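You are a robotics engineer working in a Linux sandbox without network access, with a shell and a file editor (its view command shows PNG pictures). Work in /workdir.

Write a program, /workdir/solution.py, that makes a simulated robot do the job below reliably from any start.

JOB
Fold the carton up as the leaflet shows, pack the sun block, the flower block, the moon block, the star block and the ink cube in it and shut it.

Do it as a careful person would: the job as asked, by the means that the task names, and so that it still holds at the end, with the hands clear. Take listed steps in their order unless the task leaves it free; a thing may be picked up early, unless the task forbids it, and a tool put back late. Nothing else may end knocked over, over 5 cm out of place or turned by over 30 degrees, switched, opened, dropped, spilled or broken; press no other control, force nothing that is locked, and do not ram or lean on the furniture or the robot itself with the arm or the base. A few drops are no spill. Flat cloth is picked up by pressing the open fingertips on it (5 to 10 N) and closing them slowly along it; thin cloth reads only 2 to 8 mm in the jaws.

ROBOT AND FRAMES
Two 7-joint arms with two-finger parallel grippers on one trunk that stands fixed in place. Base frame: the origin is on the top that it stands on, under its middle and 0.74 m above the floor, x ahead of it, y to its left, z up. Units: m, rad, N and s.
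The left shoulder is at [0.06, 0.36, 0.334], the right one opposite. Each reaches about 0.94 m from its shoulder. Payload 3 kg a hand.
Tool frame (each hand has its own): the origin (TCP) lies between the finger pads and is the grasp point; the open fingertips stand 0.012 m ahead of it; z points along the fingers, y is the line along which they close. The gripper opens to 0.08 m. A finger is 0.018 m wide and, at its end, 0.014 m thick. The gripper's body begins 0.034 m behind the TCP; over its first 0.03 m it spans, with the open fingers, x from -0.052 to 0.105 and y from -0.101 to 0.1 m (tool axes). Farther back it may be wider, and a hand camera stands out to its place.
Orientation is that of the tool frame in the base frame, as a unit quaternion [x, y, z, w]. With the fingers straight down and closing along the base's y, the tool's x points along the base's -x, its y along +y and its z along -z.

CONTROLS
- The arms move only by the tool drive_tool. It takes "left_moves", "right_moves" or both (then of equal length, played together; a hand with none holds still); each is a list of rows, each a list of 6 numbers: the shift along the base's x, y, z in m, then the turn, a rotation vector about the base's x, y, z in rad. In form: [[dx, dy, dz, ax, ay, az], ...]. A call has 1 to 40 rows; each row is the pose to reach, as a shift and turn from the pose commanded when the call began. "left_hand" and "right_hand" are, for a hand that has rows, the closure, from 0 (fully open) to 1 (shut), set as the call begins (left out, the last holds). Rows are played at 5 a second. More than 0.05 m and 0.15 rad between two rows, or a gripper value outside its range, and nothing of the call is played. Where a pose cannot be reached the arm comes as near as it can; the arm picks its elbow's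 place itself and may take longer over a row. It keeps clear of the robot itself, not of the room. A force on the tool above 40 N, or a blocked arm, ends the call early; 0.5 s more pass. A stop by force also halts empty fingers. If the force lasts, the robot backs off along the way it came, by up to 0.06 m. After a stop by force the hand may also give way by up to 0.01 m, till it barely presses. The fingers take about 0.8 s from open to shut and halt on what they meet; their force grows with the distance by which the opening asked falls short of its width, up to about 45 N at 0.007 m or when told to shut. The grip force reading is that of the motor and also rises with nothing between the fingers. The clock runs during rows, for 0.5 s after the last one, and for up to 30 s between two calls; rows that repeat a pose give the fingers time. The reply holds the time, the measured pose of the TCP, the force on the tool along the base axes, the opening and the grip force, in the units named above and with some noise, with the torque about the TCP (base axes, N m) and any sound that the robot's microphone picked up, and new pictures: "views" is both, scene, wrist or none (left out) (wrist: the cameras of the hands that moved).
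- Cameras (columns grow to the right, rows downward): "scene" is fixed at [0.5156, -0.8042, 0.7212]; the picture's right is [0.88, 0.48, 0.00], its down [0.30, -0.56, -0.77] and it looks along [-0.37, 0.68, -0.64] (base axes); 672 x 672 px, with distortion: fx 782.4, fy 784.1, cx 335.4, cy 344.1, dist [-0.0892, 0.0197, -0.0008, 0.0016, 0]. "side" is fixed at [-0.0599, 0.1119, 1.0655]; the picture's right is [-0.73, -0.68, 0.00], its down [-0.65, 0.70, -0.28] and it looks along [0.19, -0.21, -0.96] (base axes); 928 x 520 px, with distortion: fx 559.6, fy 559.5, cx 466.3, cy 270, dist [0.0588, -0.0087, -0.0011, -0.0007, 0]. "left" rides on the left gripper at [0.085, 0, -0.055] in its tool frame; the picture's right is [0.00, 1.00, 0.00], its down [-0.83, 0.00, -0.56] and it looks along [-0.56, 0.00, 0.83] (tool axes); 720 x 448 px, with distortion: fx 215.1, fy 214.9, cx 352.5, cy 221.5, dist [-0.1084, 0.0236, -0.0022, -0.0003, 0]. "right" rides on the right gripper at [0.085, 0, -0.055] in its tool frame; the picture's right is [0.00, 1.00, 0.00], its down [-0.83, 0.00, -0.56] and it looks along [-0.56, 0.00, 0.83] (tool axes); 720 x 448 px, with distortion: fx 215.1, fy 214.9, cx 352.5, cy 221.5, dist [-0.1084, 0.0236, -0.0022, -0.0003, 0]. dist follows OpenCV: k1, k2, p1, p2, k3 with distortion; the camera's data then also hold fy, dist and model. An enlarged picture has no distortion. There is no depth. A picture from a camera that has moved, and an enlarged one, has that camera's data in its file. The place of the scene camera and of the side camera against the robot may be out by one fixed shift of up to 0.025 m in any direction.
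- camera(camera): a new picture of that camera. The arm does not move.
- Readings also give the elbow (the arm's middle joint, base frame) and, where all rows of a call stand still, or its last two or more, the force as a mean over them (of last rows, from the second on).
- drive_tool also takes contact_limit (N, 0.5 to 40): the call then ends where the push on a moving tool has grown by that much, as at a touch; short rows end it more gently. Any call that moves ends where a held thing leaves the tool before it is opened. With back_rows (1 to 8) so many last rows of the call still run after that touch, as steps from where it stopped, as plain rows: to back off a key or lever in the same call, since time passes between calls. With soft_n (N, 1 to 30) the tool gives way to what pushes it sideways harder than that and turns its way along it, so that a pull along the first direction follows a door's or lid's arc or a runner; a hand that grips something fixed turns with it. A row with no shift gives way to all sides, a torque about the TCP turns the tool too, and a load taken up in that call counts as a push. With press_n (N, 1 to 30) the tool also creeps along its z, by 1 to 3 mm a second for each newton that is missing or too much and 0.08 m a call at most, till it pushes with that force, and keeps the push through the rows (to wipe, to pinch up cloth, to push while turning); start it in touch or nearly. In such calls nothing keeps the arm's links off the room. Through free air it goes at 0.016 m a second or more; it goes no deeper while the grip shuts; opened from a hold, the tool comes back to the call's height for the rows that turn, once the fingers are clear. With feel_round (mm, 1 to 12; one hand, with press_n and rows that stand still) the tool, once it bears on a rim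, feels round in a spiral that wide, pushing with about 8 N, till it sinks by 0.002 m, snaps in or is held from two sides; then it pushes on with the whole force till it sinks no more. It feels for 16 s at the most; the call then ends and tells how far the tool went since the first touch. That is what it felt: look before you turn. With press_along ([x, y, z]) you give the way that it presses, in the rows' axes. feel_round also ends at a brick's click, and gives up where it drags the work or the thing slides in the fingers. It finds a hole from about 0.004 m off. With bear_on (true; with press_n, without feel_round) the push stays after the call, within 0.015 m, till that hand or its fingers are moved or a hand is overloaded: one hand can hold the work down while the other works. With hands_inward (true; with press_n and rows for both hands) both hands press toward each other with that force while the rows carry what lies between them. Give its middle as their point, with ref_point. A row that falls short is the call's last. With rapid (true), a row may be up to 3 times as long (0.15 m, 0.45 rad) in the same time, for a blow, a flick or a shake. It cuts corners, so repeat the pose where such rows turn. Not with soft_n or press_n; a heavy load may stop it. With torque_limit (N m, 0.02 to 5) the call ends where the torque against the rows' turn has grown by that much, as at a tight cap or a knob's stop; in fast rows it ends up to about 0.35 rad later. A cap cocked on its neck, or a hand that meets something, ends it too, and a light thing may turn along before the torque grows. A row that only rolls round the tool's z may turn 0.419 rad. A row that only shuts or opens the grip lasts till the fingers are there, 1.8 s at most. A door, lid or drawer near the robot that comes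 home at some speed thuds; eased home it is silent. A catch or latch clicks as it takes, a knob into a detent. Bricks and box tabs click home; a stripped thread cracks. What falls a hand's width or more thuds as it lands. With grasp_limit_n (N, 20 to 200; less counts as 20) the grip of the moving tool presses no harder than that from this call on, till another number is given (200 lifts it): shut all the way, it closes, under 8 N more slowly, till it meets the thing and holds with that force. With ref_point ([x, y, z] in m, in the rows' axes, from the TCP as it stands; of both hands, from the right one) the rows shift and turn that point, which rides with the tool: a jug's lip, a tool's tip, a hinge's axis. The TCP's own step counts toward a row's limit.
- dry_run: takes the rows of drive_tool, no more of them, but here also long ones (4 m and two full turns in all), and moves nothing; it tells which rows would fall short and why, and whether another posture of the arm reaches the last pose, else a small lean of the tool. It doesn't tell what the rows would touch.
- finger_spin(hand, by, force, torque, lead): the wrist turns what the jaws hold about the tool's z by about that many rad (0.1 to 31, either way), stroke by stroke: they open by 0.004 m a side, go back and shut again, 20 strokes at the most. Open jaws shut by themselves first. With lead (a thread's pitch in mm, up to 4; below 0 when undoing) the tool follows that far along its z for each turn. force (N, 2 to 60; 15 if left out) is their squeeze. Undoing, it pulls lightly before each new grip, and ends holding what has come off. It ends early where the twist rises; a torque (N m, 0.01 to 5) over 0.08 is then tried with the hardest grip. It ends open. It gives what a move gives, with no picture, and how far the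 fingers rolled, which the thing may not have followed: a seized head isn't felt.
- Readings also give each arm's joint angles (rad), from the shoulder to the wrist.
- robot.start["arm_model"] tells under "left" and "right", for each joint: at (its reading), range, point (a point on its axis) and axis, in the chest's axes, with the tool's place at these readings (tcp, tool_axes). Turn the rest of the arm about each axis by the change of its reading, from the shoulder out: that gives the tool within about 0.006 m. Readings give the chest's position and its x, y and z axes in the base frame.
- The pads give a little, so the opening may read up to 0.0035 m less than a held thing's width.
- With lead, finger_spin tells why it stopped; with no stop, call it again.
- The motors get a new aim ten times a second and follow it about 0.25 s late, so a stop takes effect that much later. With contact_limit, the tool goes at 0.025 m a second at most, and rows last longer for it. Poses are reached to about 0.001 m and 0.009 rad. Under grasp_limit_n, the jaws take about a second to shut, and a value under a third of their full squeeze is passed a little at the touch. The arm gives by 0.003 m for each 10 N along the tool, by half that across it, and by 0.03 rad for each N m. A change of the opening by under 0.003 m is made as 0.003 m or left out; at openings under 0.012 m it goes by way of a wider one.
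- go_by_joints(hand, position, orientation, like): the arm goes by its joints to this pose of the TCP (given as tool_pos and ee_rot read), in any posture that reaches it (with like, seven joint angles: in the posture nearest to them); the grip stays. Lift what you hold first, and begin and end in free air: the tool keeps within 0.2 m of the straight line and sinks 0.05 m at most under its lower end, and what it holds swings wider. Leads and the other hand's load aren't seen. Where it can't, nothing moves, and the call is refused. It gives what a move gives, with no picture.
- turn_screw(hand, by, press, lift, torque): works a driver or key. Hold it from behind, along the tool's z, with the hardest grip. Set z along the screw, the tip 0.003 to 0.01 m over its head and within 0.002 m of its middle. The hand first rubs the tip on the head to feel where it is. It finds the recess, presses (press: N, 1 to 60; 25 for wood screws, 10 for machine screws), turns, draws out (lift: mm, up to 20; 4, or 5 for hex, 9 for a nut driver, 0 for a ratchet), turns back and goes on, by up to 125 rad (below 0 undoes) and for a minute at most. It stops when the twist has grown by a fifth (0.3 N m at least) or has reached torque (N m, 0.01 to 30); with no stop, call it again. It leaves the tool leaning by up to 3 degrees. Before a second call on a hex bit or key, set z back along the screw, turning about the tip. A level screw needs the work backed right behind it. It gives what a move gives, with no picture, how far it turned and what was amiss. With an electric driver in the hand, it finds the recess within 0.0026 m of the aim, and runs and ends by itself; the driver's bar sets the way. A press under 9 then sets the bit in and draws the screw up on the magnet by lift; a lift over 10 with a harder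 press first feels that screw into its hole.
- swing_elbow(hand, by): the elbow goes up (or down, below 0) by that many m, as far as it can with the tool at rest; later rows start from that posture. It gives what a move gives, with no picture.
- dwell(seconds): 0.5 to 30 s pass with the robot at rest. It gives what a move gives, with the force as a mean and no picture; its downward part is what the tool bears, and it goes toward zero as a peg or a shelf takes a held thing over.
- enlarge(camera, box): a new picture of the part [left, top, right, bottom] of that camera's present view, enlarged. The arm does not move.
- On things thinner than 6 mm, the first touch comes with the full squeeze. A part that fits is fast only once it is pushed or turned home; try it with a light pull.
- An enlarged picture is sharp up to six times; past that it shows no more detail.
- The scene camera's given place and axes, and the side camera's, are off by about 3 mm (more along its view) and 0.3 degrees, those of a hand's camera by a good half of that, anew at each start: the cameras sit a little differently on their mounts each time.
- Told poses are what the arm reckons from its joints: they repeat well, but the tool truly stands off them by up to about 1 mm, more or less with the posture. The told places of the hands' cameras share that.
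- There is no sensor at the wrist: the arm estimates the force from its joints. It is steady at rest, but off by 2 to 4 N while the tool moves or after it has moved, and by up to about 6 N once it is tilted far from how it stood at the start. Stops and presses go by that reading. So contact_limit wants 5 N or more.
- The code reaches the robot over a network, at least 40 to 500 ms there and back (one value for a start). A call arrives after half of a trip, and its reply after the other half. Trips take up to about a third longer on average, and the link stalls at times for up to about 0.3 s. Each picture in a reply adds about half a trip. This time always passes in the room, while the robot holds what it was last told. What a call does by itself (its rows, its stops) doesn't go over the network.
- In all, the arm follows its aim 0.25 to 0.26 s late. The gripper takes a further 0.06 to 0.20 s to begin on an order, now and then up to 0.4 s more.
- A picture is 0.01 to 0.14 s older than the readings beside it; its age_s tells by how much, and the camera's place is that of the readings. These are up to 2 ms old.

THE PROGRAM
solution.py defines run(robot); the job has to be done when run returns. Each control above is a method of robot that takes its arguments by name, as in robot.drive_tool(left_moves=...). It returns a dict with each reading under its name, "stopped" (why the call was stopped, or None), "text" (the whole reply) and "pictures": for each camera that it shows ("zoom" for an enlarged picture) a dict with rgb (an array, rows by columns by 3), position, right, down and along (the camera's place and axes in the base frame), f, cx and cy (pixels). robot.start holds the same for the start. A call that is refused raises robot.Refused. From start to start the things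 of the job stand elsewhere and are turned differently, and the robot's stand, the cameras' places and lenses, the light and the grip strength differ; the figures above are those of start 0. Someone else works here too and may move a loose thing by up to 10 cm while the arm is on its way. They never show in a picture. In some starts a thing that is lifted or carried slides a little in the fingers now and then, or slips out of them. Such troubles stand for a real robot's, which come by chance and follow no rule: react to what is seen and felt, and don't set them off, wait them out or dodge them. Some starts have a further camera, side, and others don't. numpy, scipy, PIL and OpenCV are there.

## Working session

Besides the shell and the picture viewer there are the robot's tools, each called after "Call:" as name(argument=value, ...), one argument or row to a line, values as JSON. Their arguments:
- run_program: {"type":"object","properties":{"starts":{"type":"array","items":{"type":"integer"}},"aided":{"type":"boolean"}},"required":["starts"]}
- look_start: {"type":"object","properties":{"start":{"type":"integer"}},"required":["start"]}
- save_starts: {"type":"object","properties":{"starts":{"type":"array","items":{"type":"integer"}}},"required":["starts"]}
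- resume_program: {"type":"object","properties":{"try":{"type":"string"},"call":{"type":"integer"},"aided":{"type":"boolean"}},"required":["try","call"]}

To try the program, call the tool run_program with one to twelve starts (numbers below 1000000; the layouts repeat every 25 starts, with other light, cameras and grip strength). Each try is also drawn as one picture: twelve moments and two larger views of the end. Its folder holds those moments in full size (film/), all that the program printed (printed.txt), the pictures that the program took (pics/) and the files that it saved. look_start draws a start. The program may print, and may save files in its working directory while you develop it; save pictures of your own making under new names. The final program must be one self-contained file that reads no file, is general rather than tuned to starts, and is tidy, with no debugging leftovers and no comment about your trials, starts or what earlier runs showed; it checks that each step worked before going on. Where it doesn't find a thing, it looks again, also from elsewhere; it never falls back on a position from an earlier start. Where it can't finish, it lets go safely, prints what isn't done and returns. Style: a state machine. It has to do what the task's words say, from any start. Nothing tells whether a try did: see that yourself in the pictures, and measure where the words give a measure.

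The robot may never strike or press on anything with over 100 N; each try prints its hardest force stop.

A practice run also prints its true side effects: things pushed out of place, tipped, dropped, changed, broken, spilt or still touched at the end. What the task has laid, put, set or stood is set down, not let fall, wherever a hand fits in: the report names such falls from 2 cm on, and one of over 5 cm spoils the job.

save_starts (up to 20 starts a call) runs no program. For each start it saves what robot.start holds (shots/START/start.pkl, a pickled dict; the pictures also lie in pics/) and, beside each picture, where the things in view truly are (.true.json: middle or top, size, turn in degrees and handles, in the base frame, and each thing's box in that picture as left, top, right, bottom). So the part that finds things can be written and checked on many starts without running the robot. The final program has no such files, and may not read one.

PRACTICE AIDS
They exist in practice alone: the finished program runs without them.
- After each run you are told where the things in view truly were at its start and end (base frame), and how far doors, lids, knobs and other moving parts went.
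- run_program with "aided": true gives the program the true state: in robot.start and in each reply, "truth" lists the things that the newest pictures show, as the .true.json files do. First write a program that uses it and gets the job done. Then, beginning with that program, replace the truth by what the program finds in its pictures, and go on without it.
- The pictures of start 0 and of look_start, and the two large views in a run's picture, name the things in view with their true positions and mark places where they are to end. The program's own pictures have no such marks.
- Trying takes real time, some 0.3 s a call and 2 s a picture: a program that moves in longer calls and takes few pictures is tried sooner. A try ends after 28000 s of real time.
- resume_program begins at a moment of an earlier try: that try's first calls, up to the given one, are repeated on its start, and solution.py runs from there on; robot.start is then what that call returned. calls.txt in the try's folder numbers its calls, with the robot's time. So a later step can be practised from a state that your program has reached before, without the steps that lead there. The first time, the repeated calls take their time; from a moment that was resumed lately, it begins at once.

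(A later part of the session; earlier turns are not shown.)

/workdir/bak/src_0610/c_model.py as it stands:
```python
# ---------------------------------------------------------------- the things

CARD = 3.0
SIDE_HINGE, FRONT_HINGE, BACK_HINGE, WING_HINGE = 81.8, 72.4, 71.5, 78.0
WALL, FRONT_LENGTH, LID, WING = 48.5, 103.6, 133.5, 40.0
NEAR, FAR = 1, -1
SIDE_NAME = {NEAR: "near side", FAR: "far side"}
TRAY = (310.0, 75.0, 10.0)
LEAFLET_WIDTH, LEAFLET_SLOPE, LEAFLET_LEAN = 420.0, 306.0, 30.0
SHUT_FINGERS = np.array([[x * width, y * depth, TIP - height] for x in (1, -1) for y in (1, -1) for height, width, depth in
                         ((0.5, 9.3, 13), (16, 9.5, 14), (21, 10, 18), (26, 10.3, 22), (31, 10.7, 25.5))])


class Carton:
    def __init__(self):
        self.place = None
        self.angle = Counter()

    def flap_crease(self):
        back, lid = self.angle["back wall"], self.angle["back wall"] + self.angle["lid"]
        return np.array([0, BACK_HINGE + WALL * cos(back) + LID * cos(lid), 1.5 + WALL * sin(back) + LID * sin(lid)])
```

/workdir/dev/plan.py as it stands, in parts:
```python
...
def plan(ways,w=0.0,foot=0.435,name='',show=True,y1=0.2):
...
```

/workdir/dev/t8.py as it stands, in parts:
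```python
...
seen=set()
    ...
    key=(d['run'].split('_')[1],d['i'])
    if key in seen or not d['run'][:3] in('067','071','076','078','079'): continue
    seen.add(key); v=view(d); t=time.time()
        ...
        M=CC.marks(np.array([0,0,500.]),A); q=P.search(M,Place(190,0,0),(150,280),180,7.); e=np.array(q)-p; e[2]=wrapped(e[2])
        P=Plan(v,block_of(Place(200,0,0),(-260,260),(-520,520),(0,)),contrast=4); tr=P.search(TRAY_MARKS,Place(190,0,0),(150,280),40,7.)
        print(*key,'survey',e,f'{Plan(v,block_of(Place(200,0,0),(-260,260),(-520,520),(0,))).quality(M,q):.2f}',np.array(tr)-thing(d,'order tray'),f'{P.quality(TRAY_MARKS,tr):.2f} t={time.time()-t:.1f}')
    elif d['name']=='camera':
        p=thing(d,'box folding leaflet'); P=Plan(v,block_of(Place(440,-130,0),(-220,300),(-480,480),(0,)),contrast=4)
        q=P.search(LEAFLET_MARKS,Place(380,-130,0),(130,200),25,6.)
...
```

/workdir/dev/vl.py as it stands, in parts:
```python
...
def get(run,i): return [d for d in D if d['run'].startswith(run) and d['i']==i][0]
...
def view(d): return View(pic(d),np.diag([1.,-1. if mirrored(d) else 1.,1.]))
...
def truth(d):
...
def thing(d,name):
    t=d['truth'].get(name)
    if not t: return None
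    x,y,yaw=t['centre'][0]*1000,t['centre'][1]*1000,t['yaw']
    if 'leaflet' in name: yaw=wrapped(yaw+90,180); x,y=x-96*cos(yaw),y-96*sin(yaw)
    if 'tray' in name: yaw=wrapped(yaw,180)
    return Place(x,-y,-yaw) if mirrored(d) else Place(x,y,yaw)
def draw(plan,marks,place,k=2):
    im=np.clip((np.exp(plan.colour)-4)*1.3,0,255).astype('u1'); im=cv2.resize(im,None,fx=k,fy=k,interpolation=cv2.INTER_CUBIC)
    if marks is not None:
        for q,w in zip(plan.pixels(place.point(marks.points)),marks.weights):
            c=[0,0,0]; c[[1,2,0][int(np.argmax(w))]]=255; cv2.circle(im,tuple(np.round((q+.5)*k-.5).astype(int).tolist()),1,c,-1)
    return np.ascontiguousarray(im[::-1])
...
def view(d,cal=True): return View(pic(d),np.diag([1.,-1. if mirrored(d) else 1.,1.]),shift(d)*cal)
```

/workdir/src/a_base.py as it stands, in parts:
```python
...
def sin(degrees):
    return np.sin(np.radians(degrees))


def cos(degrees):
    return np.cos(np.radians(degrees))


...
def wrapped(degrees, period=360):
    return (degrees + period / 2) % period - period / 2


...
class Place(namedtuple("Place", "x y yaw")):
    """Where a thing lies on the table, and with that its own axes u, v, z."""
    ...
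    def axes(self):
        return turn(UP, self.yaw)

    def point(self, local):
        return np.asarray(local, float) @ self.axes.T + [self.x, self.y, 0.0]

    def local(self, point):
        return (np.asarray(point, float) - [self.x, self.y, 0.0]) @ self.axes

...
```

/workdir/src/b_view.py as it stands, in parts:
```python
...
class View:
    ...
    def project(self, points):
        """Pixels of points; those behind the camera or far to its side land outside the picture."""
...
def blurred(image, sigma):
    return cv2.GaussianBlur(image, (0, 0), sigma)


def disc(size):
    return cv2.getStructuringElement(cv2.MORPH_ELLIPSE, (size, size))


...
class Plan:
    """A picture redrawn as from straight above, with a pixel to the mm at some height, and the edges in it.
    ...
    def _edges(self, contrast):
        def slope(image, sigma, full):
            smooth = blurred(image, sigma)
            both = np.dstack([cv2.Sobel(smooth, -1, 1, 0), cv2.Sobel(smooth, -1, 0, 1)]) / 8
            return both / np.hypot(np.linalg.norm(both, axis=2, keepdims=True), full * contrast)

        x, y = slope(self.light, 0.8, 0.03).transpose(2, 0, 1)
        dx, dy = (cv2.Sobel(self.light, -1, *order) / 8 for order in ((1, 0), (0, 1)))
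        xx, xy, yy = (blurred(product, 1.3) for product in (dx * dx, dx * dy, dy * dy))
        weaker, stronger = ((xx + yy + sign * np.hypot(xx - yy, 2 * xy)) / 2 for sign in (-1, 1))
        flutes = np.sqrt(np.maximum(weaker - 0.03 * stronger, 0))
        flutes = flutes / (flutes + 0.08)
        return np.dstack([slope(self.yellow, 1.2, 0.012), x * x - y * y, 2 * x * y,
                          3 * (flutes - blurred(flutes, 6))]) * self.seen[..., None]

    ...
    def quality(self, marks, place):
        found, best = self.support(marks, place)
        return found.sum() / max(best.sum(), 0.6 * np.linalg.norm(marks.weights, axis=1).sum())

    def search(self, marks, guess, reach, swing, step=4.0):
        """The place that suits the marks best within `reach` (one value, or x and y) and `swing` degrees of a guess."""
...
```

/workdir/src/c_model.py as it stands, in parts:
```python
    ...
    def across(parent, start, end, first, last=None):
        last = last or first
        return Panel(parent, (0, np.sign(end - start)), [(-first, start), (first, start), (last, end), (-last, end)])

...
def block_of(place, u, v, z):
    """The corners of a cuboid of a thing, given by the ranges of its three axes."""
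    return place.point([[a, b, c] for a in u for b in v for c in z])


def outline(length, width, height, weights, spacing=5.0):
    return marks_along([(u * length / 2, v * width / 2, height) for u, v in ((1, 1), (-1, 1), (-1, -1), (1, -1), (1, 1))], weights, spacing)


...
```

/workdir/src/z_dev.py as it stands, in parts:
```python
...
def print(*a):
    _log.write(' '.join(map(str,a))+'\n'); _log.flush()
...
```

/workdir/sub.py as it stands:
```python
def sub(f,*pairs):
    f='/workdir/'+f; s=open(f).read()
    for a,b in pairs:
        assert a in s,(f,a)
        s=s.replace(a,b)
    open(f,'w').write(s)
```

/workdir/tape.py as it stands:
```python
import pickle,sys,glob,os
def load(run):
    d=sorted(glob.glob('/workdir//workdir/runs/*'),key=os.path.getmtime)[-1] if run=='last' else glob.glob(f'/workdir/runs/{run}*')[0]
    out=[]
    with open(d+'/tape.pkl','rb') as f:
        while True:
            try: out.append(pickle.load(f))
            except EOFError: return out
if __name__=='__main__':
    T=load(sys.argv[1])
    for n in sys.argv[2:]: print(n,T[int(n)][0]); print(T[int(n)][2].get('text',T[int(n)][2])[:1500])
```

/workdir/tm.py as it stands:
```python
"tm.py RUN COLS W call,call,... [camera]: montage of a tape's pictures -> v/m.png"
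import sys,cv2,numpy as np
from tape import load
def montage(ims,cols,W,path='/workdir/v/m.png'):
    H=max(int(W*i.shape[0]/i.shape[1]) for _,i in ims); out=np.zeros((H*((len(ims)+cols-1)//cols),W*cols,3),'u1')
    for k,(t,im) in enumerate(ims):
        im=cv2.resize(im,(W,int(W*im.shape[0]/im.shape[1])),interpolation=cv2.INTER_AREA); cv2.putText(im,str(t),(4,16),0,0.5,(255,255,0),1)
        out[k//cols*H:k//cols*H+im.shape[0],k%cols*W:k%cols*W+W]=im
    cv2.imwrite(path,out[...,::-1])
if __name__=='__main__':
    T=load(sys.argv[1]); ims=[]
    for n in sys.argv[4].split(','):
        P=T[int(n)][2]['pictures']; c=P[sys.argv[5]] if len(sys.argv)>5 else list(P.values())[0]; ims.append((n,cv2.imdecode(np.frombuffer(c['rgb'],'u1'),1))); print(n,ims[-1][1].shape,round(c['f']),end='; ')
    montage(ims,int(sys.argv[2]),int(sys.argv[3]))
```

```bash
cd /workdir; python3 - <<'E'
from sub import sub
sub('dev/t8.py',("np.array(tr)-thing(d,'order tray')","np.array(tr)-(thing(d,'order tray') or np.zeros(3))"),("p=thing(d,'box folding leaflet');","p=thing(d,'box folding leaflet') or np.zeros(3);"),("if key in seen or","if key in seen or (key[0]=='start7' and 170<key[1]<182) or"),
("        P=Plan(v,block_of(Place(200,0,0),(-260,260),(-520,520),(0,)),contrast=4); tr=","        q2=P.search(M,Place(190,-np.sign(p.y)*280,0),(150,200),180,7.); print(f'wrong={P.quality(M,q2):.2f}',end=' ')\n        P=Plan(v,block_of(Place(200,0,0),(-260,260),(-520,520),(0,)),contrast=4); tr="))
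E
python3 dev/t8.py > /tmp/o; grep survey /tmp/o; grep leaflet /tmp/o| cut -c6- | awk '{printf "%-70s%s", $0, (NR%2?"| ":"\n")}'; echo; grep tray /tmp/o | grep -v "start7 \|start104" | cut -c6-| awk '{printf "%-42s%s", $0, (NR%4?"| ":"\n")}'
```

```text
wrong=0.12 start7 4 survey [-2.8  1.6  0.1] 0.13 [-2.9  1.5  0. ] 0.41 t=2.1
wrong=0.11 start104 4 survey [ 0.5 -0.4 -0.1] 0.20 [-0.4 -0.6 -0.5] 0.43 t=1.9
wrong=0.11 start105 4 survey [-3.5 -2.2  0.4] 0.19 [141.  142.6   5.4] 0.46 t=2.3
wrong=0.09 start120 4 survey [ 2.   1.1 -0.1] 0.17 [162.  154.9  -4.5] 0.46 t=2.0
wrong=0.11 start122 4 survey [-0.4 -3.2  0.5] 0.18 [-0.1 -1.6 -0.3] 0.44 t=1.9
wrong=0.13 start101 4 survey [  5.8 200.  -89. ] 0.14 [-1.1 -1.4  0.7] 0.43 t=2.0
wrong=0.14 start124 4 survey [-0.9  1.4 -0.2] 0.16 [-2.5  0.5  0.5] 0.42 t=1.6
wrong=0.12 start109 4 survey [-1.9  1.   0.2] 0.15 [159.4 150.5  -7.7] 0.43 t=1.7
wrong=0.10 start111 4 survey [-3.1  0.  -0.4] 0.17 [ 0.1 -1.  -0.1] 0.48 t=1.8
wrong=0.11 start118 4 survey [-0.4 -1.2 -0.1] 0.16 [ 2.8 -0.6 -0.1] 0.47 t=1.8
wrong=0.11 start130 4 survey [-2.6 -0.5  0.4] 0.20 [143.6 144.4   5.6] 0.47 t=1.7
wrong=0.11 start132 4 survey [-1.   0.  -1.5] 0.14 [-0.2  0.6 -0.2] 0.49 t=1.9
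wrong=0.09 start145 4 survey [-0.6 -0.5  0.6] 0.17 [162.9 152.2  -4.5] 0.43 t=1.7
wrong=0.10 start114 4 survey [-0.4 -4.4  0.8] 0.17 [-0.1 -3.6  0.1] 0.42 t=1.8
wrong=0.11 start123 4 survey [-1.5  0.  -0.2] 0.16 [166.4 140.9  -1.3] 0.44 t=1.9
wrong=0.11 start134 4 survey [0.8 1.  0.2] 0.14 [162.9 148.8  -7.6] 0.43 t=1.6
wrong=0.12 start143 4 survey [-3.  -2.1  0.2] 0.15 [ 0.1 -1.5  0.1] 0.47 t=1.8
wrong=0.12 start155 4 survey [0.  1.2 0.1] 0.20 [140.1 144.4   5.4] 0.47 t=2.0
7 7 leaflet [ 305.  -254.3   -1. ] [-3.   2.1 -0.5] 0.60 t=0.2        | 7 16 leaflet [ 440.  -251.3   -1. ] [-3.   2.1 -0.1] 0.45 t=0.3       
7 387 leaflet [ 440.  -251.3   -1. ] [-2.3  2.1 -0.1] 0.46 t=0.2      | 104 7 leaflet [ 327. -196.    0.] [-1.  -2.2  0. ] 0.53 t=0.2         
104 17 leaflet [ 342.  -194.3   -1. ] [-1.  -1.7 -0.1] 0.54 t=0.2     | 104 27 leaflet [ 441.  -191.3   -1. ] [-1.  -3.9 -0. ] 0.44 t=0.2     
104 396 leaflet [ 441.  -191.3   -1. ] [-1.  -3.9 -0.1] 0.43 t=0.3    | 104 406 leaflet [ 333.  -197.7    1. ] [-1.8  0.9 -0.9] 0.53 t=0.3    
105 7 leaflet [414.  -52.7   1. ] [-2.5 -3.8  0.3] 0.48 t=0.3         | 105 17 leaflet [441.  -50.3  -1. ] [-1.8 -4.7  0.7] 0.45 t=0.3        
120 7 leaflet [419.1 -49.4   2. ] [-1.6  0.4 -0.3] 0.47 t=0.3         | 120 17 leaflet [443. -49.   0.] [-1.5  0.8 -0.5] 0.43 t=0.2           
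122 7 leaflet [ 387.8 -224.3   11. ] [-1.8 -1.7 -0.6] 0.52 t=0.3      | 122 17 leaflet [ 443. -224.    0.] [-0.8 -4.2 -0.3] 0.47 t=0.3        
122 374 leaflet [ 443. -224.    0.] [0. 1. 0.] 0.41 t=0.2             | 122 384 leaflet [ 393.8 -223.3   11. ] [-1.8 -3.4 -0. ] 0.49 t=0.3    
101 8 leaflet [0. 0. 0.] [305.8  65.8   0.1] 0.32 t=0.2               | 120 415 leaflet [443. -49.   0.] [-1.5  0.8 -0.5] 0.43 t=0.3          
120 425 leaflet [424.1 -48.4   2. ] [-1.3 -0.6  0.3] 0.46 t=0.2       | 124 8 leaflet [0. 0. 0.] [305.8  63.5   0.5] 0.27 t=0.2               
109 7 leaflet [402.2 -96.   -9. ] [-4.9  1.2 -0.1] 0.51 t=0.2         | 109 17 leaflet [442. -95.   0.] [-3.5 -0.5 -0.3] 0.43 t=0.2           
111 7 leaflet [ 350.2 -192.     9. ] [-3.2  1.3 -0.4] 0.60 t=0.2      | 111 17 leaflet [ 442. -191.    0.] [-1.2 -2.8 -0.5] 0.51 t=0.2        
118 7 leaflet [ 323.5 -212.    -6. ] [-0.5 -2.  -0.2] 0.60 t=0.2      | 118 17 leaflet [ 441.  -210.3   -1. ] [ 2.  -5.2  0.2] 0.50 t=0.2     
130 7 leaflet [414.  -52.7   1. ] [-0.3 -0.8  0.3] 0.48 t=0.2         | 130 17 leaflet [442. -51.   0.] [ 0.2 -0.2 -0.5] 0.44 t=0.3           
132 7 leaflet [ 305.1 -252.6   -2. ] [-2.3  1.1 -0. ] 0.66 t=0.3      | 132 17 leaflet [ 442.  -250.3   -1. ] [-2.  -2.7 -0. ] 0.51 t=0.2     
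145 7 leaflet [419.1 -49.4   2. ] [-0.1 -2.6 -0.5] 0.43 t=0.3         | 145 17 leaflet [441.  -47.3  -1. ] [-0.3 -3.9  0.3] 0.40 t=0.2        
114 7 leaflet [423.  -84.3  -1. ] [-1.  -4.4 -0.5] 0.45 t=0.2         | 114 17 leaflet [442. -85.   0.] [-1.2 -3.8 -0.4] 0.42 t=0.2           
123 7 leaflet [366.1 -55.    3. ] [-1.9 -1.5  0. ] 0.48 t=0.2         | 123 17 leaflet [443. -55.   0.] [-1.5 -1.5 -0.4] 0.41 t=0.2           
134 7 leaflet [402.2 -96.   -9. ] [-1.9 -1.8 -0.1] 0.45 t=0.2         | 134 17 leaflet [443. -95.   0.] [-2.2 -2.  -0.5] 0.42 t=0.2           
143 7 leaflet [ 322.5 -213.    -6. ] [-1.8 -1.8 -0.2] 0.62 t=0.2      | 143 17 leaflet [ 442. -212.    0.] [-2.  -5.8  0. ] 0.49 t=0.2        
155 7 leaflet [414.  -52.7   1. ] [-4.  -0.8  0.5] 0.47 t=0.3         | 155 17 leaflet [442. -52.   0.] [-2.8 -0.8 -0.1] 0.43 t=0.3           

105 20 tray [-1.   1.5  0.4] 0.59 t=0.2   | 105 29 tray [-0.5  1.   0. ] 0.50 t=0.2   | 120 20 tray [ 1.  -1.5  0.6] 0.65 t=0.2   | 120 29 tray [ 0.5 -1.5 -0. ] 0.55 t=0.2   
122 20 tray [-1.   0.5 -0.6] 0.67 t=0.2   | 122 29 tray [-0.5  0.  -0. ] 0.51 t=0.2   | 122 261 tray [-1.   0.5 -0.1] 0.56 t=0.2  | 122 274 tray [-1.   0.5 -0.2] 0.55 t=0.2  
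122 287 tray [-1.   0.5 -0.1] 0.54 t=0.2  | 122 300 tray [-1.   0.5 -0.1] 0.54 t=0.2  | 122 313 tray [-0.5  1.  -0.2] 0.56 t=0.2  | 122 362 tray [-0.5  2.   0. ] 0.49 t=0.2  
122 371 tray [-1.5  1.  -0. ] 0.67 t=0.2  | 101 11 tray [-0.5 -2.5  0.6] 0.59 t=0.2   | 101 20 tray [-0.5 -3.   0.3] 0.55 t=0.2   | 120 302 tray [ 0.5 -2.5  0.3] 0.62 t=0.2  
120 315 tray [ 1.  -2.5  0.3] 0.64 t=0.2  | 120 328 tray [ 1.  -2.5  0.3] 0.62 t=0.2  | 120 341 tray [ 1.  -2.5  0.3] 0.63 t=0.2  | 120 354 tray [ 1.5 -2.5  0.3] 0.63 t=0.2  
120 403 tray [ 1.  -2.   0.3] 0.59 t=0.2  | 120 412 tray [ 0.5 -1.5  0.2] 0.66 t=0.2  | 124 11 tray [-1.5  0.   0.4] 0.55 t=0.2   | 124 20 tray [-1.  -0.5  0.1] 0.53 t=0.2   
109 20 tray [ 0.  -1.  -0.2] 0.60 t=0.1   | 109 29 tray [-0.5 -2.   0.1] 0.51 t=0.2   | 111 20 tray [ 0.  -1.   0.1] 0.68 t=0.2   | 111 29 tray [ 0.5 -2.5  0. ] 0.54 t=0.2   
118 20 tray [-1.5 -1.   0.1] 0.64 t=0.2   | 118 29 tray [-1.5 -2.  -0.2] 0.54 t=0.2   | 130 20 tray [ 0.5 -0.5  0.4] 0.63 t=0.2   | 130 29 tray [ 0.  -1.5 -0. ] 0.54 t=0.2   
132 20 tray [ 0.   1.5 -0.1] 0.67 t=0.2   | 132 29 tray [0.  0.5 0.2] 0.53 t=0.1      | 145 20 tray [ 2.  -1.5  0.6] 0.63 t=0.2   | 145 29 tray [ 2.  -2.5  0.2] 0.53 t=0.1   
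114 20 tray [ 2.  -1.5 -0.3] 0.62 t=0.2   | 114 29 tray [ 3.  -2.5 -0.1] 0.54 t=0.2   | 123 20 tray [-1.   0.5 -0.3] 0.64 t=0.2   | 123 29 tray [-0.5 -0.5 -0. ] 0.56 t=0.2   
134 20 tray [-1.  -0.5 -0.4] 0.65 t=0.2   | 134 29 tray [-1.  -1.5 -0.1] 0.58 t=0.2   | 143 20 tray [ 0.5  0.5 -0.1] 0.64 t=0.2   | 143 29 tray [ 0.5 -0.5 -0.3] 0.55 t=0.2   
155 20 tray [1.5 0.5 0.4] 0.62 t=0.2      | 155 29 tray [1.5 0.  0.4] 0.50 t=0.2      | 
```

```bash
cd /workdir; python3 - <<'E'
from sub import sub
sub('src/b_view.py',('''        def slope(image, sigma, full):
            smooth = blurred(image, sigma)
            both = np.dstack([cv2.Sobel(smooth, -1, 1, 0), cv2.Sobel(smooth, -1, 0, 1)]) / 8
            return both / np.hypot(np.linalg.norm(both, axis=2, keepdims=True), full * contrast)

        x, y = slope(self.light, 0.8, 0.03).transpose(2, 0, 1)
        dx, dy = (cv2.Sobel(self.light, -1, *order) / 8 for order in ((1, 0), (0, 1)))
''','''        def slopes(image):
            return np.array([cv2.Sobel(image, -1, 1, 0), cv2.Sobel(image, -1, 0, 1)]) / 8

        # A step in yellowness counts less again if it is far greater than the one sought.
        step = slopes(blurred(self.yellow, 1.2)) / (0.012 * contrast)
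        step /= np.hypot(np.hypot(*step), 1) * (1 + (np.hypot(*step) / 4) ** 2)
        edge = slopes(blurred(self.light, 0.8)) / (0.03 * contrast)
        x, y = edge / np.hypot(np.hypot(*edge), 1)

        # Flutes are the only edges whose brightness changes along them as well as across.
        dx, dy = slopes(self.light)
'''),("        return np.dstack([slope(self.yellow, 1.2, 0.012), x * x - y * y, 2 * x * y,\n                          3 * (flutes - blurred(flutes, 6))]) * self.seen[..., None]","        return np.dstack([*step, x * x - y * y, 2 * x * y, 3 * (flutes - blurred(flutes, 6))]) * self.seen[..., None]"))
E
python3 dev/t8.py | grep survey | cut -c1-60 | awk '{printf "%-62s%s", $0, (NR%3?"| ":"\n")}'
cat > dev/t9.py <<'E'
import sys,time,glob; sys.path.insert(0,'/workdir/dev')
from vl import *
ims=[]
def show(P):
    r=lambda x:np.ascontiguousarray(x[::-1])
    g=lambda x,s:r(cv2.resize(np.dstack([np.clip(128+(x-np.median(x))*s,0,255).astype('u1')]*3),None,fx=2,fy=2))
    return [('',draw(P,None,None)),('yel',g(P.yellow,300)),('red',g(P.colour[...,0]-P.colour[...,1],300))]
for run,i in (('076_start120',302),('071_start104',30),('078_start109',20),('078_start111',20),('067',300)):
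    d=get(run,i); p=thing(d,'order tray'); ims+=show(Plan(view(d),block_of(Place(p.x,p.y,0),(-170,170),(-60,60),(24,)),24))
for run,i in (('076_start120',365),('071_start104',346)):
    d=get(run,i); p=truth(d)[0]; ims+=show(Plan(view(d),block_of(Place(p.x,p.y,0),(-170,170),(-60,60),(24,)),23))
montage(ims,3,640)
E
python3 dev/t9.py && echo DONE
```

```text
wrong=0.10 start7 4 survey [-2.8  1.6  0.1] 0.13 [-2.9  1.5   | wrong=0.10 start104 4 survey [ 0.5 -0.4  0.2] 0.19 [-0.4 -0.  | wrong=0.09 start105 4 survey [-3.5 -2.2  0.4] 0.19 [141.  14  
wrong=0.08 start120 4 survey [ 2.   1.1 -0.1] 0.17 [162.  15  | wrong=0.09 start122 4 survey [-0.4 -3.2  0.5] 0.18 [-0.1 -1.  | wrong=0.12 start101 4 survey [ 0.5  1.4 -1. ] 0.13 [-1.1 -1.  
wrong=0.13 start124 4 survey [-0.9  2.2 -0.2] 0.16 [-2.5  0.  | wrong=0.09 start109 4 survey [-1.9  1.   0.2] 0.15 [159.4 15  | wrong=0.09 start111 4 survey [-3.1  0.  -0.4] 0.17 [ 0.1 -1.  
wrong=0.08 start118 4 survey [-1.2 -2.1 -0.1] 0.15 [ 2.8 -0.  | wrong=0.10 start130 4 survey [-2.6 -0.5  0.4] 0.19 [143.6 14  | wrong=0.09 start132 4 survey [-0.1 -0.9 -0.9] 0.14 [-0.2  0.  
wrong=0.08 start145 4 survey [-0.6 -0.5  0.6] 0.17 [162.9 15  | wrong=0.09 start114 4 survey [-0.4 -4.4  0.8] 0.17 [-0.1 -3.  | wrong=0.09 start123 4 survey [-1.5  0.  -0.2] 0.15 [166.4 14  
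wrong=0.09 start134 4 survey [0.8 1.  0.2] 0.14 [162.9 148.8  | wrong=0.08 start143 4 survey [-3.  -2.1  0.2] 0.15 [ 0.1 -1.  | wrong=0.10 start155 4 survey [0.  1.2 0.1] 0.19 [140.1 144.4  
DONE
```

View /workdir/v/m.png

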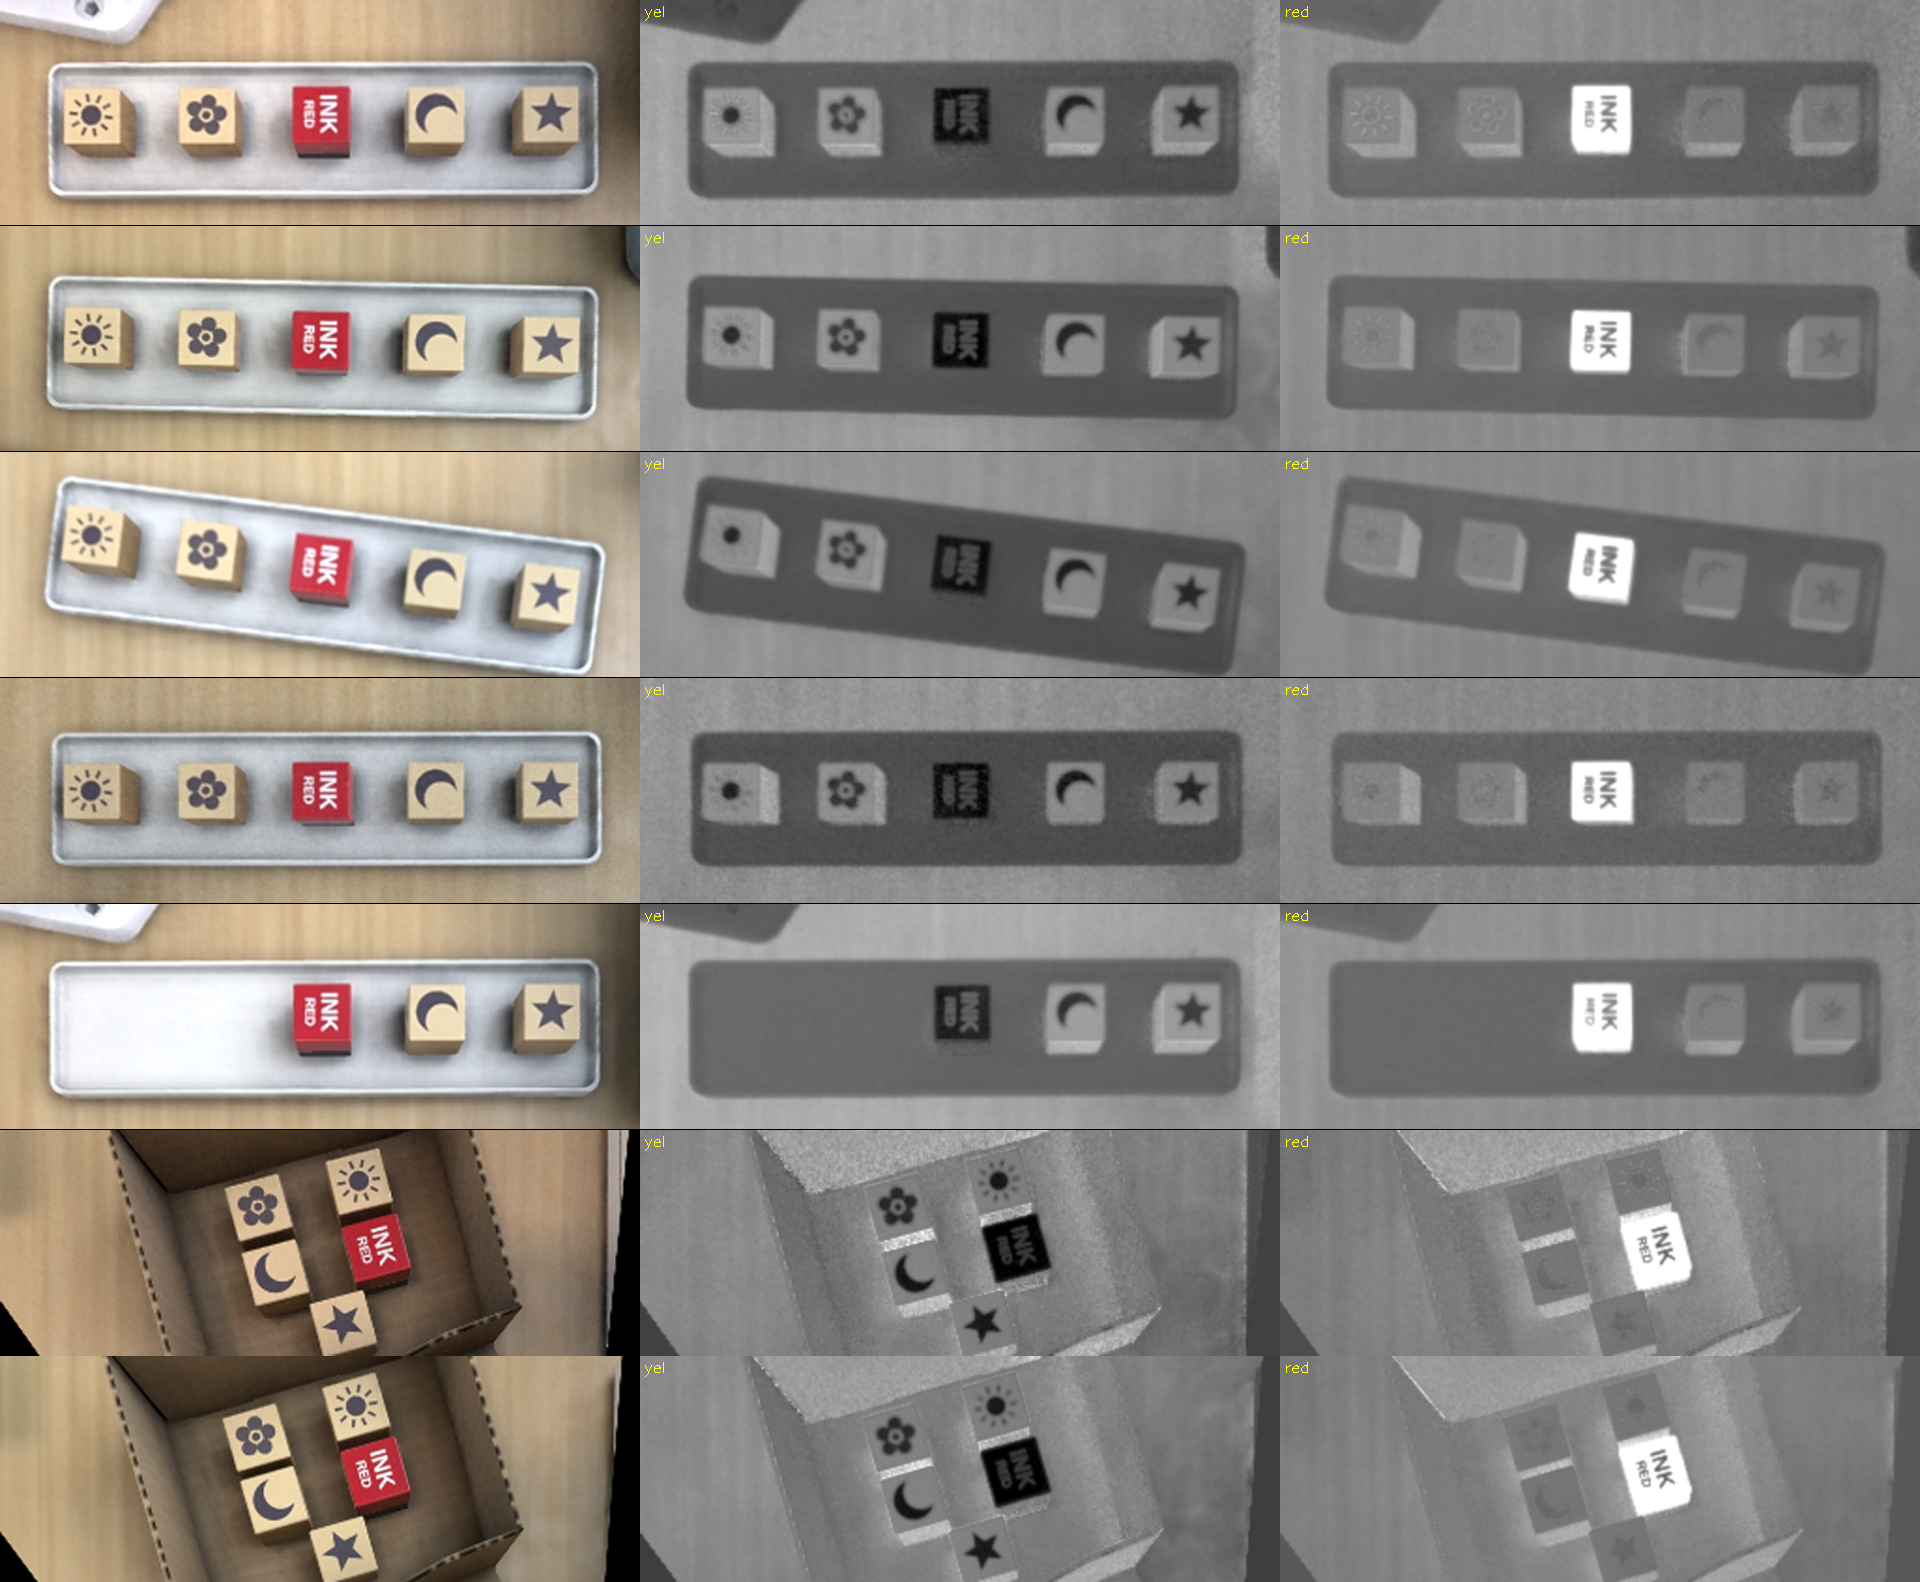

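```bash
cd /workdir; cat >> src/c_model.py <<'E'
BLOCKS = ("sun block", "flower block", "moon block", "star block", "ink cube")
BLOCK_TOP = 23.5


def icon(name, yaw):
    """The picture on top of a block, 1 where it is printed, with a pixel to the mm."""
    size = 41 if name == "ink cube" else 29
    y, x = (np.mgrid[:3 * size, :3 * size] + 0.5) / 3 - size / 2
    radius, angle = np.hypot(x, y), np.degrees(np.arctan2(y, x)) - yaw

    def folded(count):
        part = wrapped(angle, 360 / count)
        return radius * cos(part), np.abs(radius * sin(part))

    along, across = folded({"sun block": 12, "moon block": 1, "ink cube": 4}.get(name, 5))
    printed = {"sun block": (radius < 5) | (np.abs(along - 9.5) < 2) & (across < 0.8),
               "flower block": (np.hypot(along - 6.7, across) < 4.3) & (radius > 3.3) | (radius < 2.2),
               "moon block": (radius < 11) & (np.hypot(along - 5.2, across) > 9.3),
               "star block": across < (11.7 - along) * 0.35,
               "ink cube": along < 15.5}[name]
    return blurred(cv2.resize(printed.astype(np.float32), (size, size), interpolation=cv2.INTER_AREA), 0.7)


def find_blocks(plan):
    """The blocks that stand upright in a plan, by name."""
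    found = {}
    for name, period in zip(BLOCKS, (30, 72, 360, 72, 90)):
        ink = name == "ink cube"
        image = plan.colour[..., 0] - plan.colour[..., 1] - plan.yellow if ink else -plan.light - plan.yellow
        window = disc(len(icon(name, 0))).astype(np.float32)
        window /= window.sum()
        spread = np.sqrt(np.maximum(cv2.filter2D(image ** 2, -1, window) - cv2.filter2D(image, -1, window) ** 2, 0.18 ** 2))
        match = np.zeros_like(image)
        for yaw in np.arange(0, period, 10):
            pattern = icon(name, yaw) - (icon(name, yaw) * window).sum()
            match = np.maximum(match, cv2.filter2D(image, -1, pattern * window) / np.sqrt((pattern ** 2 * window).sum()) / spread)
        _, best, _, spot = cv2.minMaxLoc(match * plan.seen)
        if best > 0.0:
            rim = outline(30, 30, plan.height, (0.7 if ink else -0.3, 1, 0), 3)
            found[name] = plan.search(rim, Place(*(spot + plan.corner), 0), 1, 45, 1.0), best
    return found


E
cat > dev/t10.py <<'E'
import sys,time,glob; sys.path.insert(0,'/workdir/dev')
from vl import *
np.set_printoptions(precision=1)
seen=set(); R={n:[] for n in BLOCKS}; W={n:[] for n in BLOCKS}; ts=[]
for d in D:
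    key=(d['run'].split('_')[1],d['i'])
    if key in seen or d['name']!='enlarge' or not d['run'][:3] in('067','071','076','078','079'): continue
    seen.add(key); v=view(d); t=time.time()
    if abs(v.focal[0]-328)<3 and abs(v.axes[0,0])>.99: P=Plan(v,block_of(Place(180,160,0),(-260,260),(-160,160),(0,)),BLOCK_TOP)
    elif 500<v.focal[0]<600: P=Plan(v,block_of(truth(d)[0],(-110,110),(-100,100),(0,)),BLOCK_TOP)
    else: continue
    F=find_blocks(P); ts.append(time.time()-t)
    for n,(q,b) in F.items():
        p=thing(d,n) or Place(0,0,0); e=np.array(q)-p; e[2]=wrapped(e[2],90)
        px=v.project(p.point((0,0,24))); vis=(px>20).all() and (px<[700,430]).all() and (np.abs(truth(d)[0].local(p.point((0,0,0)))).max()<80)==(v.focal[0]>500)
        if np.hypot(*e[:2])<6: R[n].append([*e,b])
        else:
            W[n].append(b)
            if vis: print('miss',key,n,e,b)
np.set_printoptions(precision=2)
for n in BLOCKS: r=np.array(R[n]); print(n,len(r),r.mean(0),r.std(0),np.abs(r[:,:3]).max(0),np.sort(r[:,3])[:4],'wrong',np.sort(W[n])[-4:])
print(np.mean(ts))
E
python3 dev/t10.py
```

```text
miss ('start105', 29) ink cube [-1. -9.  0.] 0.5769827961921692
miss ('start120', 29) ink cube [ 1. -7. -2.] 0.5936675071716309
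miss ('start111', 29) ink cube [  0.9 -11.1  -1.5] 0.614729642868042
miss ('start118', 29) ink cube [ -1.  -11.   -1.1] 0.5826415419578552
sun block 60 [-0.43 -0.05  0.59  0.77] [0.93 1.54 0.55 0.04] [2.75 2.5  2.35] [0.7  0.71 0.72 0.72] wrong [0.62 0.62 0.63 0.63]
flower block 60 [-0.02 -0.08  0.16  0.94] [1.04 1.53 0.94 0.01] [2.38 2.5  2.68] [0.92 0.92 0.92 0.92] wrong [0.63 0.63 0.63 0.63]
moon block 60 [ 0.29  0.13 -0.02  0.98] [1.02 1.41 0.56 0.01] [3. 3. 2.] [0.95 0.96 0.96 0.96] wrong [0.71 0.71 0.73 0.74]
star block 60 [0.54 0.16 0.02 0.96] [1.02 1.36 0.6  0.01] [3.  3.  1.9] [0.93 0.94 0.94 0.94] wrong [0.7 0.7 0.7 0.7]
ink cube 56 [-0.77  0.13 -0.58  0.64] [0.93 1.85 0.83 0.03] [2.62 5.25 3.21] [0.59 0.59 0.59 0.6 ] wrong [0.58 0.58 0.59 0.61]
0.952120076526295
```

```bash
cd /workdir; cat > dev/t11.py <<'E'
import sys,time,glob; sys.path.insert(0,'/workdir/dev')
from vl import *
np.set_printoptions(precision=2)
d=get('076_start120',304); p=thing(d,'sun block'); v=view(d)
g=np.mgrid[-15:15.01:.25,-15:15.01:.25]
P=Plan(v,block_of(p,(-50,50),(-50,50),(24,)),24); q=find_blocks(P)['sun block'][0]
im=cv2.remap(v.rgb,v.project(q.point(np.dstack([g[1],g[0],g[0]*0+24]))).astype('f4'),None,1).mean(2)
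dark=(im<110); cy,cx=[(g[k]*(dark&(np.hypot(*g)<7))).sum()/(dark&(np.hypot(*g)<7)).sum() for k in (0,1)]
r=np.hypot(g[0]-cy,g[1]-cx); print(cy,cx,[(k,round(dark[np.abs(r-k)<.25].mean(),2)) for k in np.arange(3,14,.5)])
a=np.degrees(np.arctan2(g[0]-cy,g[1]-cx)); print([abs((dark*np.exp(1j*np.radians(a*n)))[(r>8)&(r<11)].sum()).round() for n in range(8,15)])
E
python3 dev/t11.py
```

```text
0.2996774193548387 0.050483870967741935 [(np.float64(3.0), np.float64(1.0)), (np.float64(3.5), np.float64(1.0)), (np.float64(4.0), np.float64(1.0)), (np.float64(4.5), np.float64(1.0)), (np.float64(5.0), np.float64(1.0)), (np.float64(5.5), np.float64(0.53)), (np.float64(6.0), np.float64(0.0)), (np.float64(6.5), np.float64(0.0)), (np.float64(7.0), np.float64(0.09)), (np.float64(7.5), np.float64(0.38)), (np.float64(8.0), np.float64(0.37)), (np.float64(8.5), np.float64(0.34)), (np.float64(9.0), np.float64(0.33)), (np.float64(9.5), np.float64(0.31)), (np.float64(10.0), np.float64(0.28)), (np.float64(10.5), np.float64(0.27)), (np.float64(11.0), np.float64(0.27)), (np.float64(11.5), np.float64(0.19)), (np.float64(12.0), np.float64(0.0)), (np.float64(12.5), np.float64(0.0)), (np.float64(13.0), np.float64(0.0)), (np.float64(13.5), np.float64(0.0))]
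[np.float64(12.0), np.float64(25.0), np.float64(744.0), np.float64(20.0), np.float64(11.0), np.float64(9.0), np.float64(14.0)]
```

```bash
cd /workdir; python3 - <<'E'
from sub import sub
sub('src/c_model.py',('"sun block": 12,','"sun block": 10,'),("(radius < 5) | (np.abs(along - 9.5) < 2) & (across < 0.8)","(radius < 5.5) | (np.abs(along - 9.4) < 2.2) & (across < 0.9)"),("(30, 72, 360, 72, 90)","(36, 72, 360, 72, 90)"),
("        image = plan.colour[..., 0] - plan.colour[..., 1] - plan.yellow if ink else -plan.light - plan.yellow\n","        image = red if ink else -plan.light - plan.yellow\n"),
("    found = {}\n","    found = {}\n    red = cv2.morphologyEx(plan.colour[..., 0] - plan.colour[..., 1] - plan.yellow, cv2.MORPH_CLOSE, disc(11))\n"),("np.arange(0, period, 10)","np.arange(0, period, 9)"))
E
python3 dev/t10.py
```

```text
sun block 60 [-0.43 -0.05  0.59  0.92] [0.93 1.54 0.55 0.02] [2.75 2.5  2.35] [0.87 0.88 0.89 0.89] wrong [0.75 0.75 0.76 0.76]
flower block 60 [-0.02 -0.08  0.16  0.94] [1.04 1.53 0.94 0.01] [2.38 2.5  2.68] [0.91 0.91 0.91 0.92] wrong [0.63 0.63 0.63 0.63]
moon block 60 [ 0.29  0.13 -0.02  0.98] [1.02 1.41 0.56 0.01] [3. 3. 2.] [0.95 0.96 0.96 0.96] wrong [0.71 0.71 0.73 0.74]
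star block 60 [0.54 0.16 0.02 0.96] [1.02 1.36 0.6  0.01] [3.  3.  1.9] [0.94 0.94 0.95 0.95] wrong [0.7  0.7  0.7  0.71]
ink cube 60 [-0.79  0.21 -0.51  0.93] [0.94 1.68 0.74 0.02] [2.62 3.25 2.33] [0.87 0.87 0.88 0.89] wrong [0.3  0.31 0.33 0.34]
0.9769728156653318
```

```bash
cd /workdir; grep -H "heard" runs/0{5,6,7}*/log.txt | cut -c1-170 | tail -32; python3 - <<'E'
from tape import load
T=load('076_start120')
for i,(n,kw,r) in enumerate(T):
    if 'heard' in r.get('text',''): print(i,[k for k in r if k not in('truth',)]); print(r['text'][:900]); break
E
cat dev/fake2.py | head -80
```

```text
runs/050_start20/log.txt:    ['heard: click, click']
runs/051_start20/log.txt:    ['heard: click, click']
runs/052_start20/log.txt:    ['heard: click, click']
runs/053_start20/log.txt:    ['heard: click, click']
runs/054_start20/log.txt:    ['heard: click, click']
runs/055_start20/log.txt:    ['heard: click, click']
runs/056_start20/log.txt:    ['heard: click, click']
runs/067_start7/log.txt:#185 drive l=262,-48,64 F=-3,1,16 op=0 heard: click, click
runs/071_start104/log.txt:#194 drive l=262,-48,65 F=-5,4,18 op=0 heard: click, click
runs/071_start122/log.txt:#172 drive l=262,-49,64 F=-2,2,19 op=0 heard: click, click
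runs/076_start120/log.txt:#213 drive l=262,-48,64 F=-4,2,17 op=0 heard: click, click
213 ['stopped', 'text', 't', 'left_tool_pos', 'left_ee_rot', 'left_wrist_force', 'left_mean force', 'left_ft_torque', 'left_opening', 'left_grasp_force', 'left_joint angles', 'left_elbow', 'right_tool_pos', 'right_ee_rot', 'right_wrist_force', 'right_mean force', 'right_ft_torque', 'right_opening', 'right_grasp_force', 'right_joint angles', 'right_elbow', "left joints allow a turn about the tool's z of", 'chest position', 'chest axes', 'heard', 'pictures']
t: 501.6
left_tool_pos: [0.2615, -0.0479, 0.0642]
left_ee_rot: [-0.002, 1.0, 0.0, -0.001]
left_wrist_force: [-4.3, 2.2, 17.1]
left_mean force: [-4.3, 2.01, 16.67]
left_ft_torque: [0.02, 0.27, 0.01]
left_opening: 0.0
left_grasp_force: 24.0
left_joint angles: [1.689, 0.351, -0.494, 2.512, 0.49, 0.356, 0.761]
left_elbow: [0.0779, 0.1801, 0.6061]
right_tool_pos: [0.3867, -0.2084, 0.1029]
right_ee_rot: [0.701, -0.701, -0.092, -0.092]
right_wrist_force: [-0.1, -0.6, -1.0]
right_mean force: [-0.16, -0.54, -1.04]
right_ft_torque: [0.14, -0.21, -0.05]
right_opening: 0.0315
right_grasp_force: 0.0
right_joint angles: [0.487, -0.009, -0.002, 2.838, 0.89, 0.297, -1.941]
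right_elbow: [0.1298, -0.3229, 0.651]
left joints allow a turn about the tool's z of: [5.585, -1.745]
chest position: [0.0, 0.0001, 0.3337]
chest axes: [[1.0, 0.0, 0.0001], [0.0, 1.0, 0.0], [-0.0001, 0.0, 1.0]]
heard: click, click
"kinematic stand-in for the robot and the world: checks the clearances of solution.py offline"
import sys,os,json,glob,pickle; sys.path.insert(0,'/workdir'); sys.path.insert(0,'/workdir/dev')
from fake import *
import fake
LIM=float(os.environ.get('LIM',20))/1000
class F2(Fake):
    state=''; board=None; basket=None
    def margins(s,moved):
        c=Fake.margins(s,moved)
        for h in moved:
            del c[h[0]+' leaf']; A=arm(h,s.q[h],s.w[h]); m=A[A[:,4]>=2]
            if s.board and not (s.gripping and h=='left'):
                Q=s.board.local(m[:,:3]*1000)/1000; c[h[0]+' leaf']=(leaf(Q,m[:,3],0,-0.21,0.21)+0.01,'')
            c[h[0]+' flip']=(0.02+(1.3-abs(s.q[h][4]))*0.03,'')
            c[h[0]+' window']=((np.where((m[:,1]-m[:,3]<-0.3)|(m[:,2]-m[:,3]<0.16),0.64,0.77)-m[:,0]-m[:,3]).min(),'')
            if s.basket:
                d=np.maximum(np.abs(m[:,:3]-[0.478,s.basket,0])-[0.11,0.145,0.085],0); c[h[0]+' basket']=((np.linalg.norm(d,axis=1)-m[:,3]).min(),'')
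        return c
    def report(s,cs,moved,what):
        bad=[]
        for k in cs[0]:
            i=int(np.argmin([c[k][0] for c in cs])); d,x=cs[i][k]
            if d<LIM: bad.append(f'{k} {d*1000:.0f}{x}@{i}/{len(cs)}')
        if bad or '-v' in sys.argv: print(s.n,s.state,what,' '.join(f'{h[0]}={np.round(s.tcp(h)[0]*1000).astype(int).tolist()} q={toj("right",s.q[h]).round(1).tolist()}' for h in moved).replace(', ',','),'|','; '.join(bad))
    def solve(s,h,p,R):
        s.line.append((s.n,s.state,h,p,R,s.w[h],False)); return Fake.solve(s,h,p,R)
    def go_by_joints(s,hand,position,orientation,like=None):
        o=Fake.go_by_joints(s,hand,position,orientation,like); s.line.append((s.n,s.state,hand,*s.tcp(hand),s.w[hand],s.q[hand].copy())); return o
    def reply(s,text=''):
        o=Fake.reply(s,text)
        for h in s.q: o[h+'_opening']=max(o[h+'_opening'],0.028 if s.state=='pack' else 0.003)
        return o
def main(start):
    src=open('/workdir/solution.py').read(); os.makedirs('/tmp/fk',exist_ok=True); os.chdir('/tmp/fk'); g={}; exec(compile(src,'solution.py','exec'),g)
    P=g['Place']; T={}
    for f in glob.glob(f'/workdir/shots/{start}/pics/*.true.json'):
        for t in json.load(open(f))['things']: T[t['name']]=t
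    o=pickle.load(open(f'/workdir/shots/{start}/start.pkl','rb')); R=F2(o,0); R.gripping=False; R.line=[]
    g['_T'].update(T)
    class E: pass
    e=E(); e.arms=E(); e.arms.mirrored=mir=abs(T['carton']['yaw'])<90
    W=dict(carton=g['_truth_place'](mir),leaflet=g['_truth'](e,'box folding leaflet'),packed=[]); ink=g['_truth'](e,'ink cube'); W['tray']=ink._replace(yaw=g['wrapped'](ink.yaw,90))
    R.board=W['leaflet']; R.basket=T['blue basket']['centre'][1] if 'blue basket' in T and not mir else None
    def blocks(): return [P(*W['tray'].point((u,0,0))[:2],W['tray'].yaw) for u in (-122,-61,0,61,122)[len(W['packed']):]]+W['packed']
    g['Arms'].picture=lambda *a,**k:None
    g['fake_world'](W,blocks) if 'fake_world' in g else None
    def tc(eyes): return W['carton']
    g['_truth_carton']=tc; g['_truth']=lambda e,n:W['tray' if 'tray' in n else 'leaflet']; g['_truth_blocks']=lambda e:blocks()
    H=g['Hands']
    def wrap(name,after):
        f=getattr(H,name)
        def w(self,*a,**k):
            old=R.state; R.state=name; R.gripping=name=='slide_leaflet'; r=f(self,*a,**k); W['carton']=self.carton.place; after(self,self.carton.angle,*a); R.state=old; R.gripping=False; return r
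        setattr(H,name,w)
    def setall(A,names,v):
        for n in names: A[n]=v
    def leaflet(s,A,n,goal): W['leaflet']=R.board=goal
    wrap('slide_leaflet',leaflet); wrap('slide_tray',lambda s,A,n,goal,b:W.update(tray=goal)); wrap('drag_blank',lambda s,A,goal:W.update(carton=goal))
    wrap('carry',lambda *a:0); wrap('fold_pair',lambda s,A,p,goal=None:setall(A,g['SIDES'] if p is g['SIDE_PAIR'] else g['WINGS'],84))
    wrap('fold_ears',lambda s,A,end,sides:setall(A,g['ears'](end).values(),88)); wrap('fold_front',lambda s,A:setall(A,g['FRONT']+g['SIDES'],90))
    wrap('fold_back',lambda s,A:setall(A,['back wall'],32)); wrap('fold_flap',lambda s,A:setall(A,['flap'],68))
    wrap('pack',lambda s,A,b,spot:W['packed'].append(P(*W['carton'].point((*spot,0))[:2],W['carton'].yaw))); wrap('shut',lambda s,A:setall(A,['back wall','lid'],90))
    wrap('push_box',lambda s,A,by:W.update(carton=W['carton']._replace(x=W['carton'].x-by)))
    g['_inner'](R); pickle.dump(R.line,open('/tmp/fk/line.pkl','wb')); print('end',start,R.n,'calls',round(R.t),'s')
for a in sys.argv[1:]:
    if a[0]!='-': main(int(a))
```

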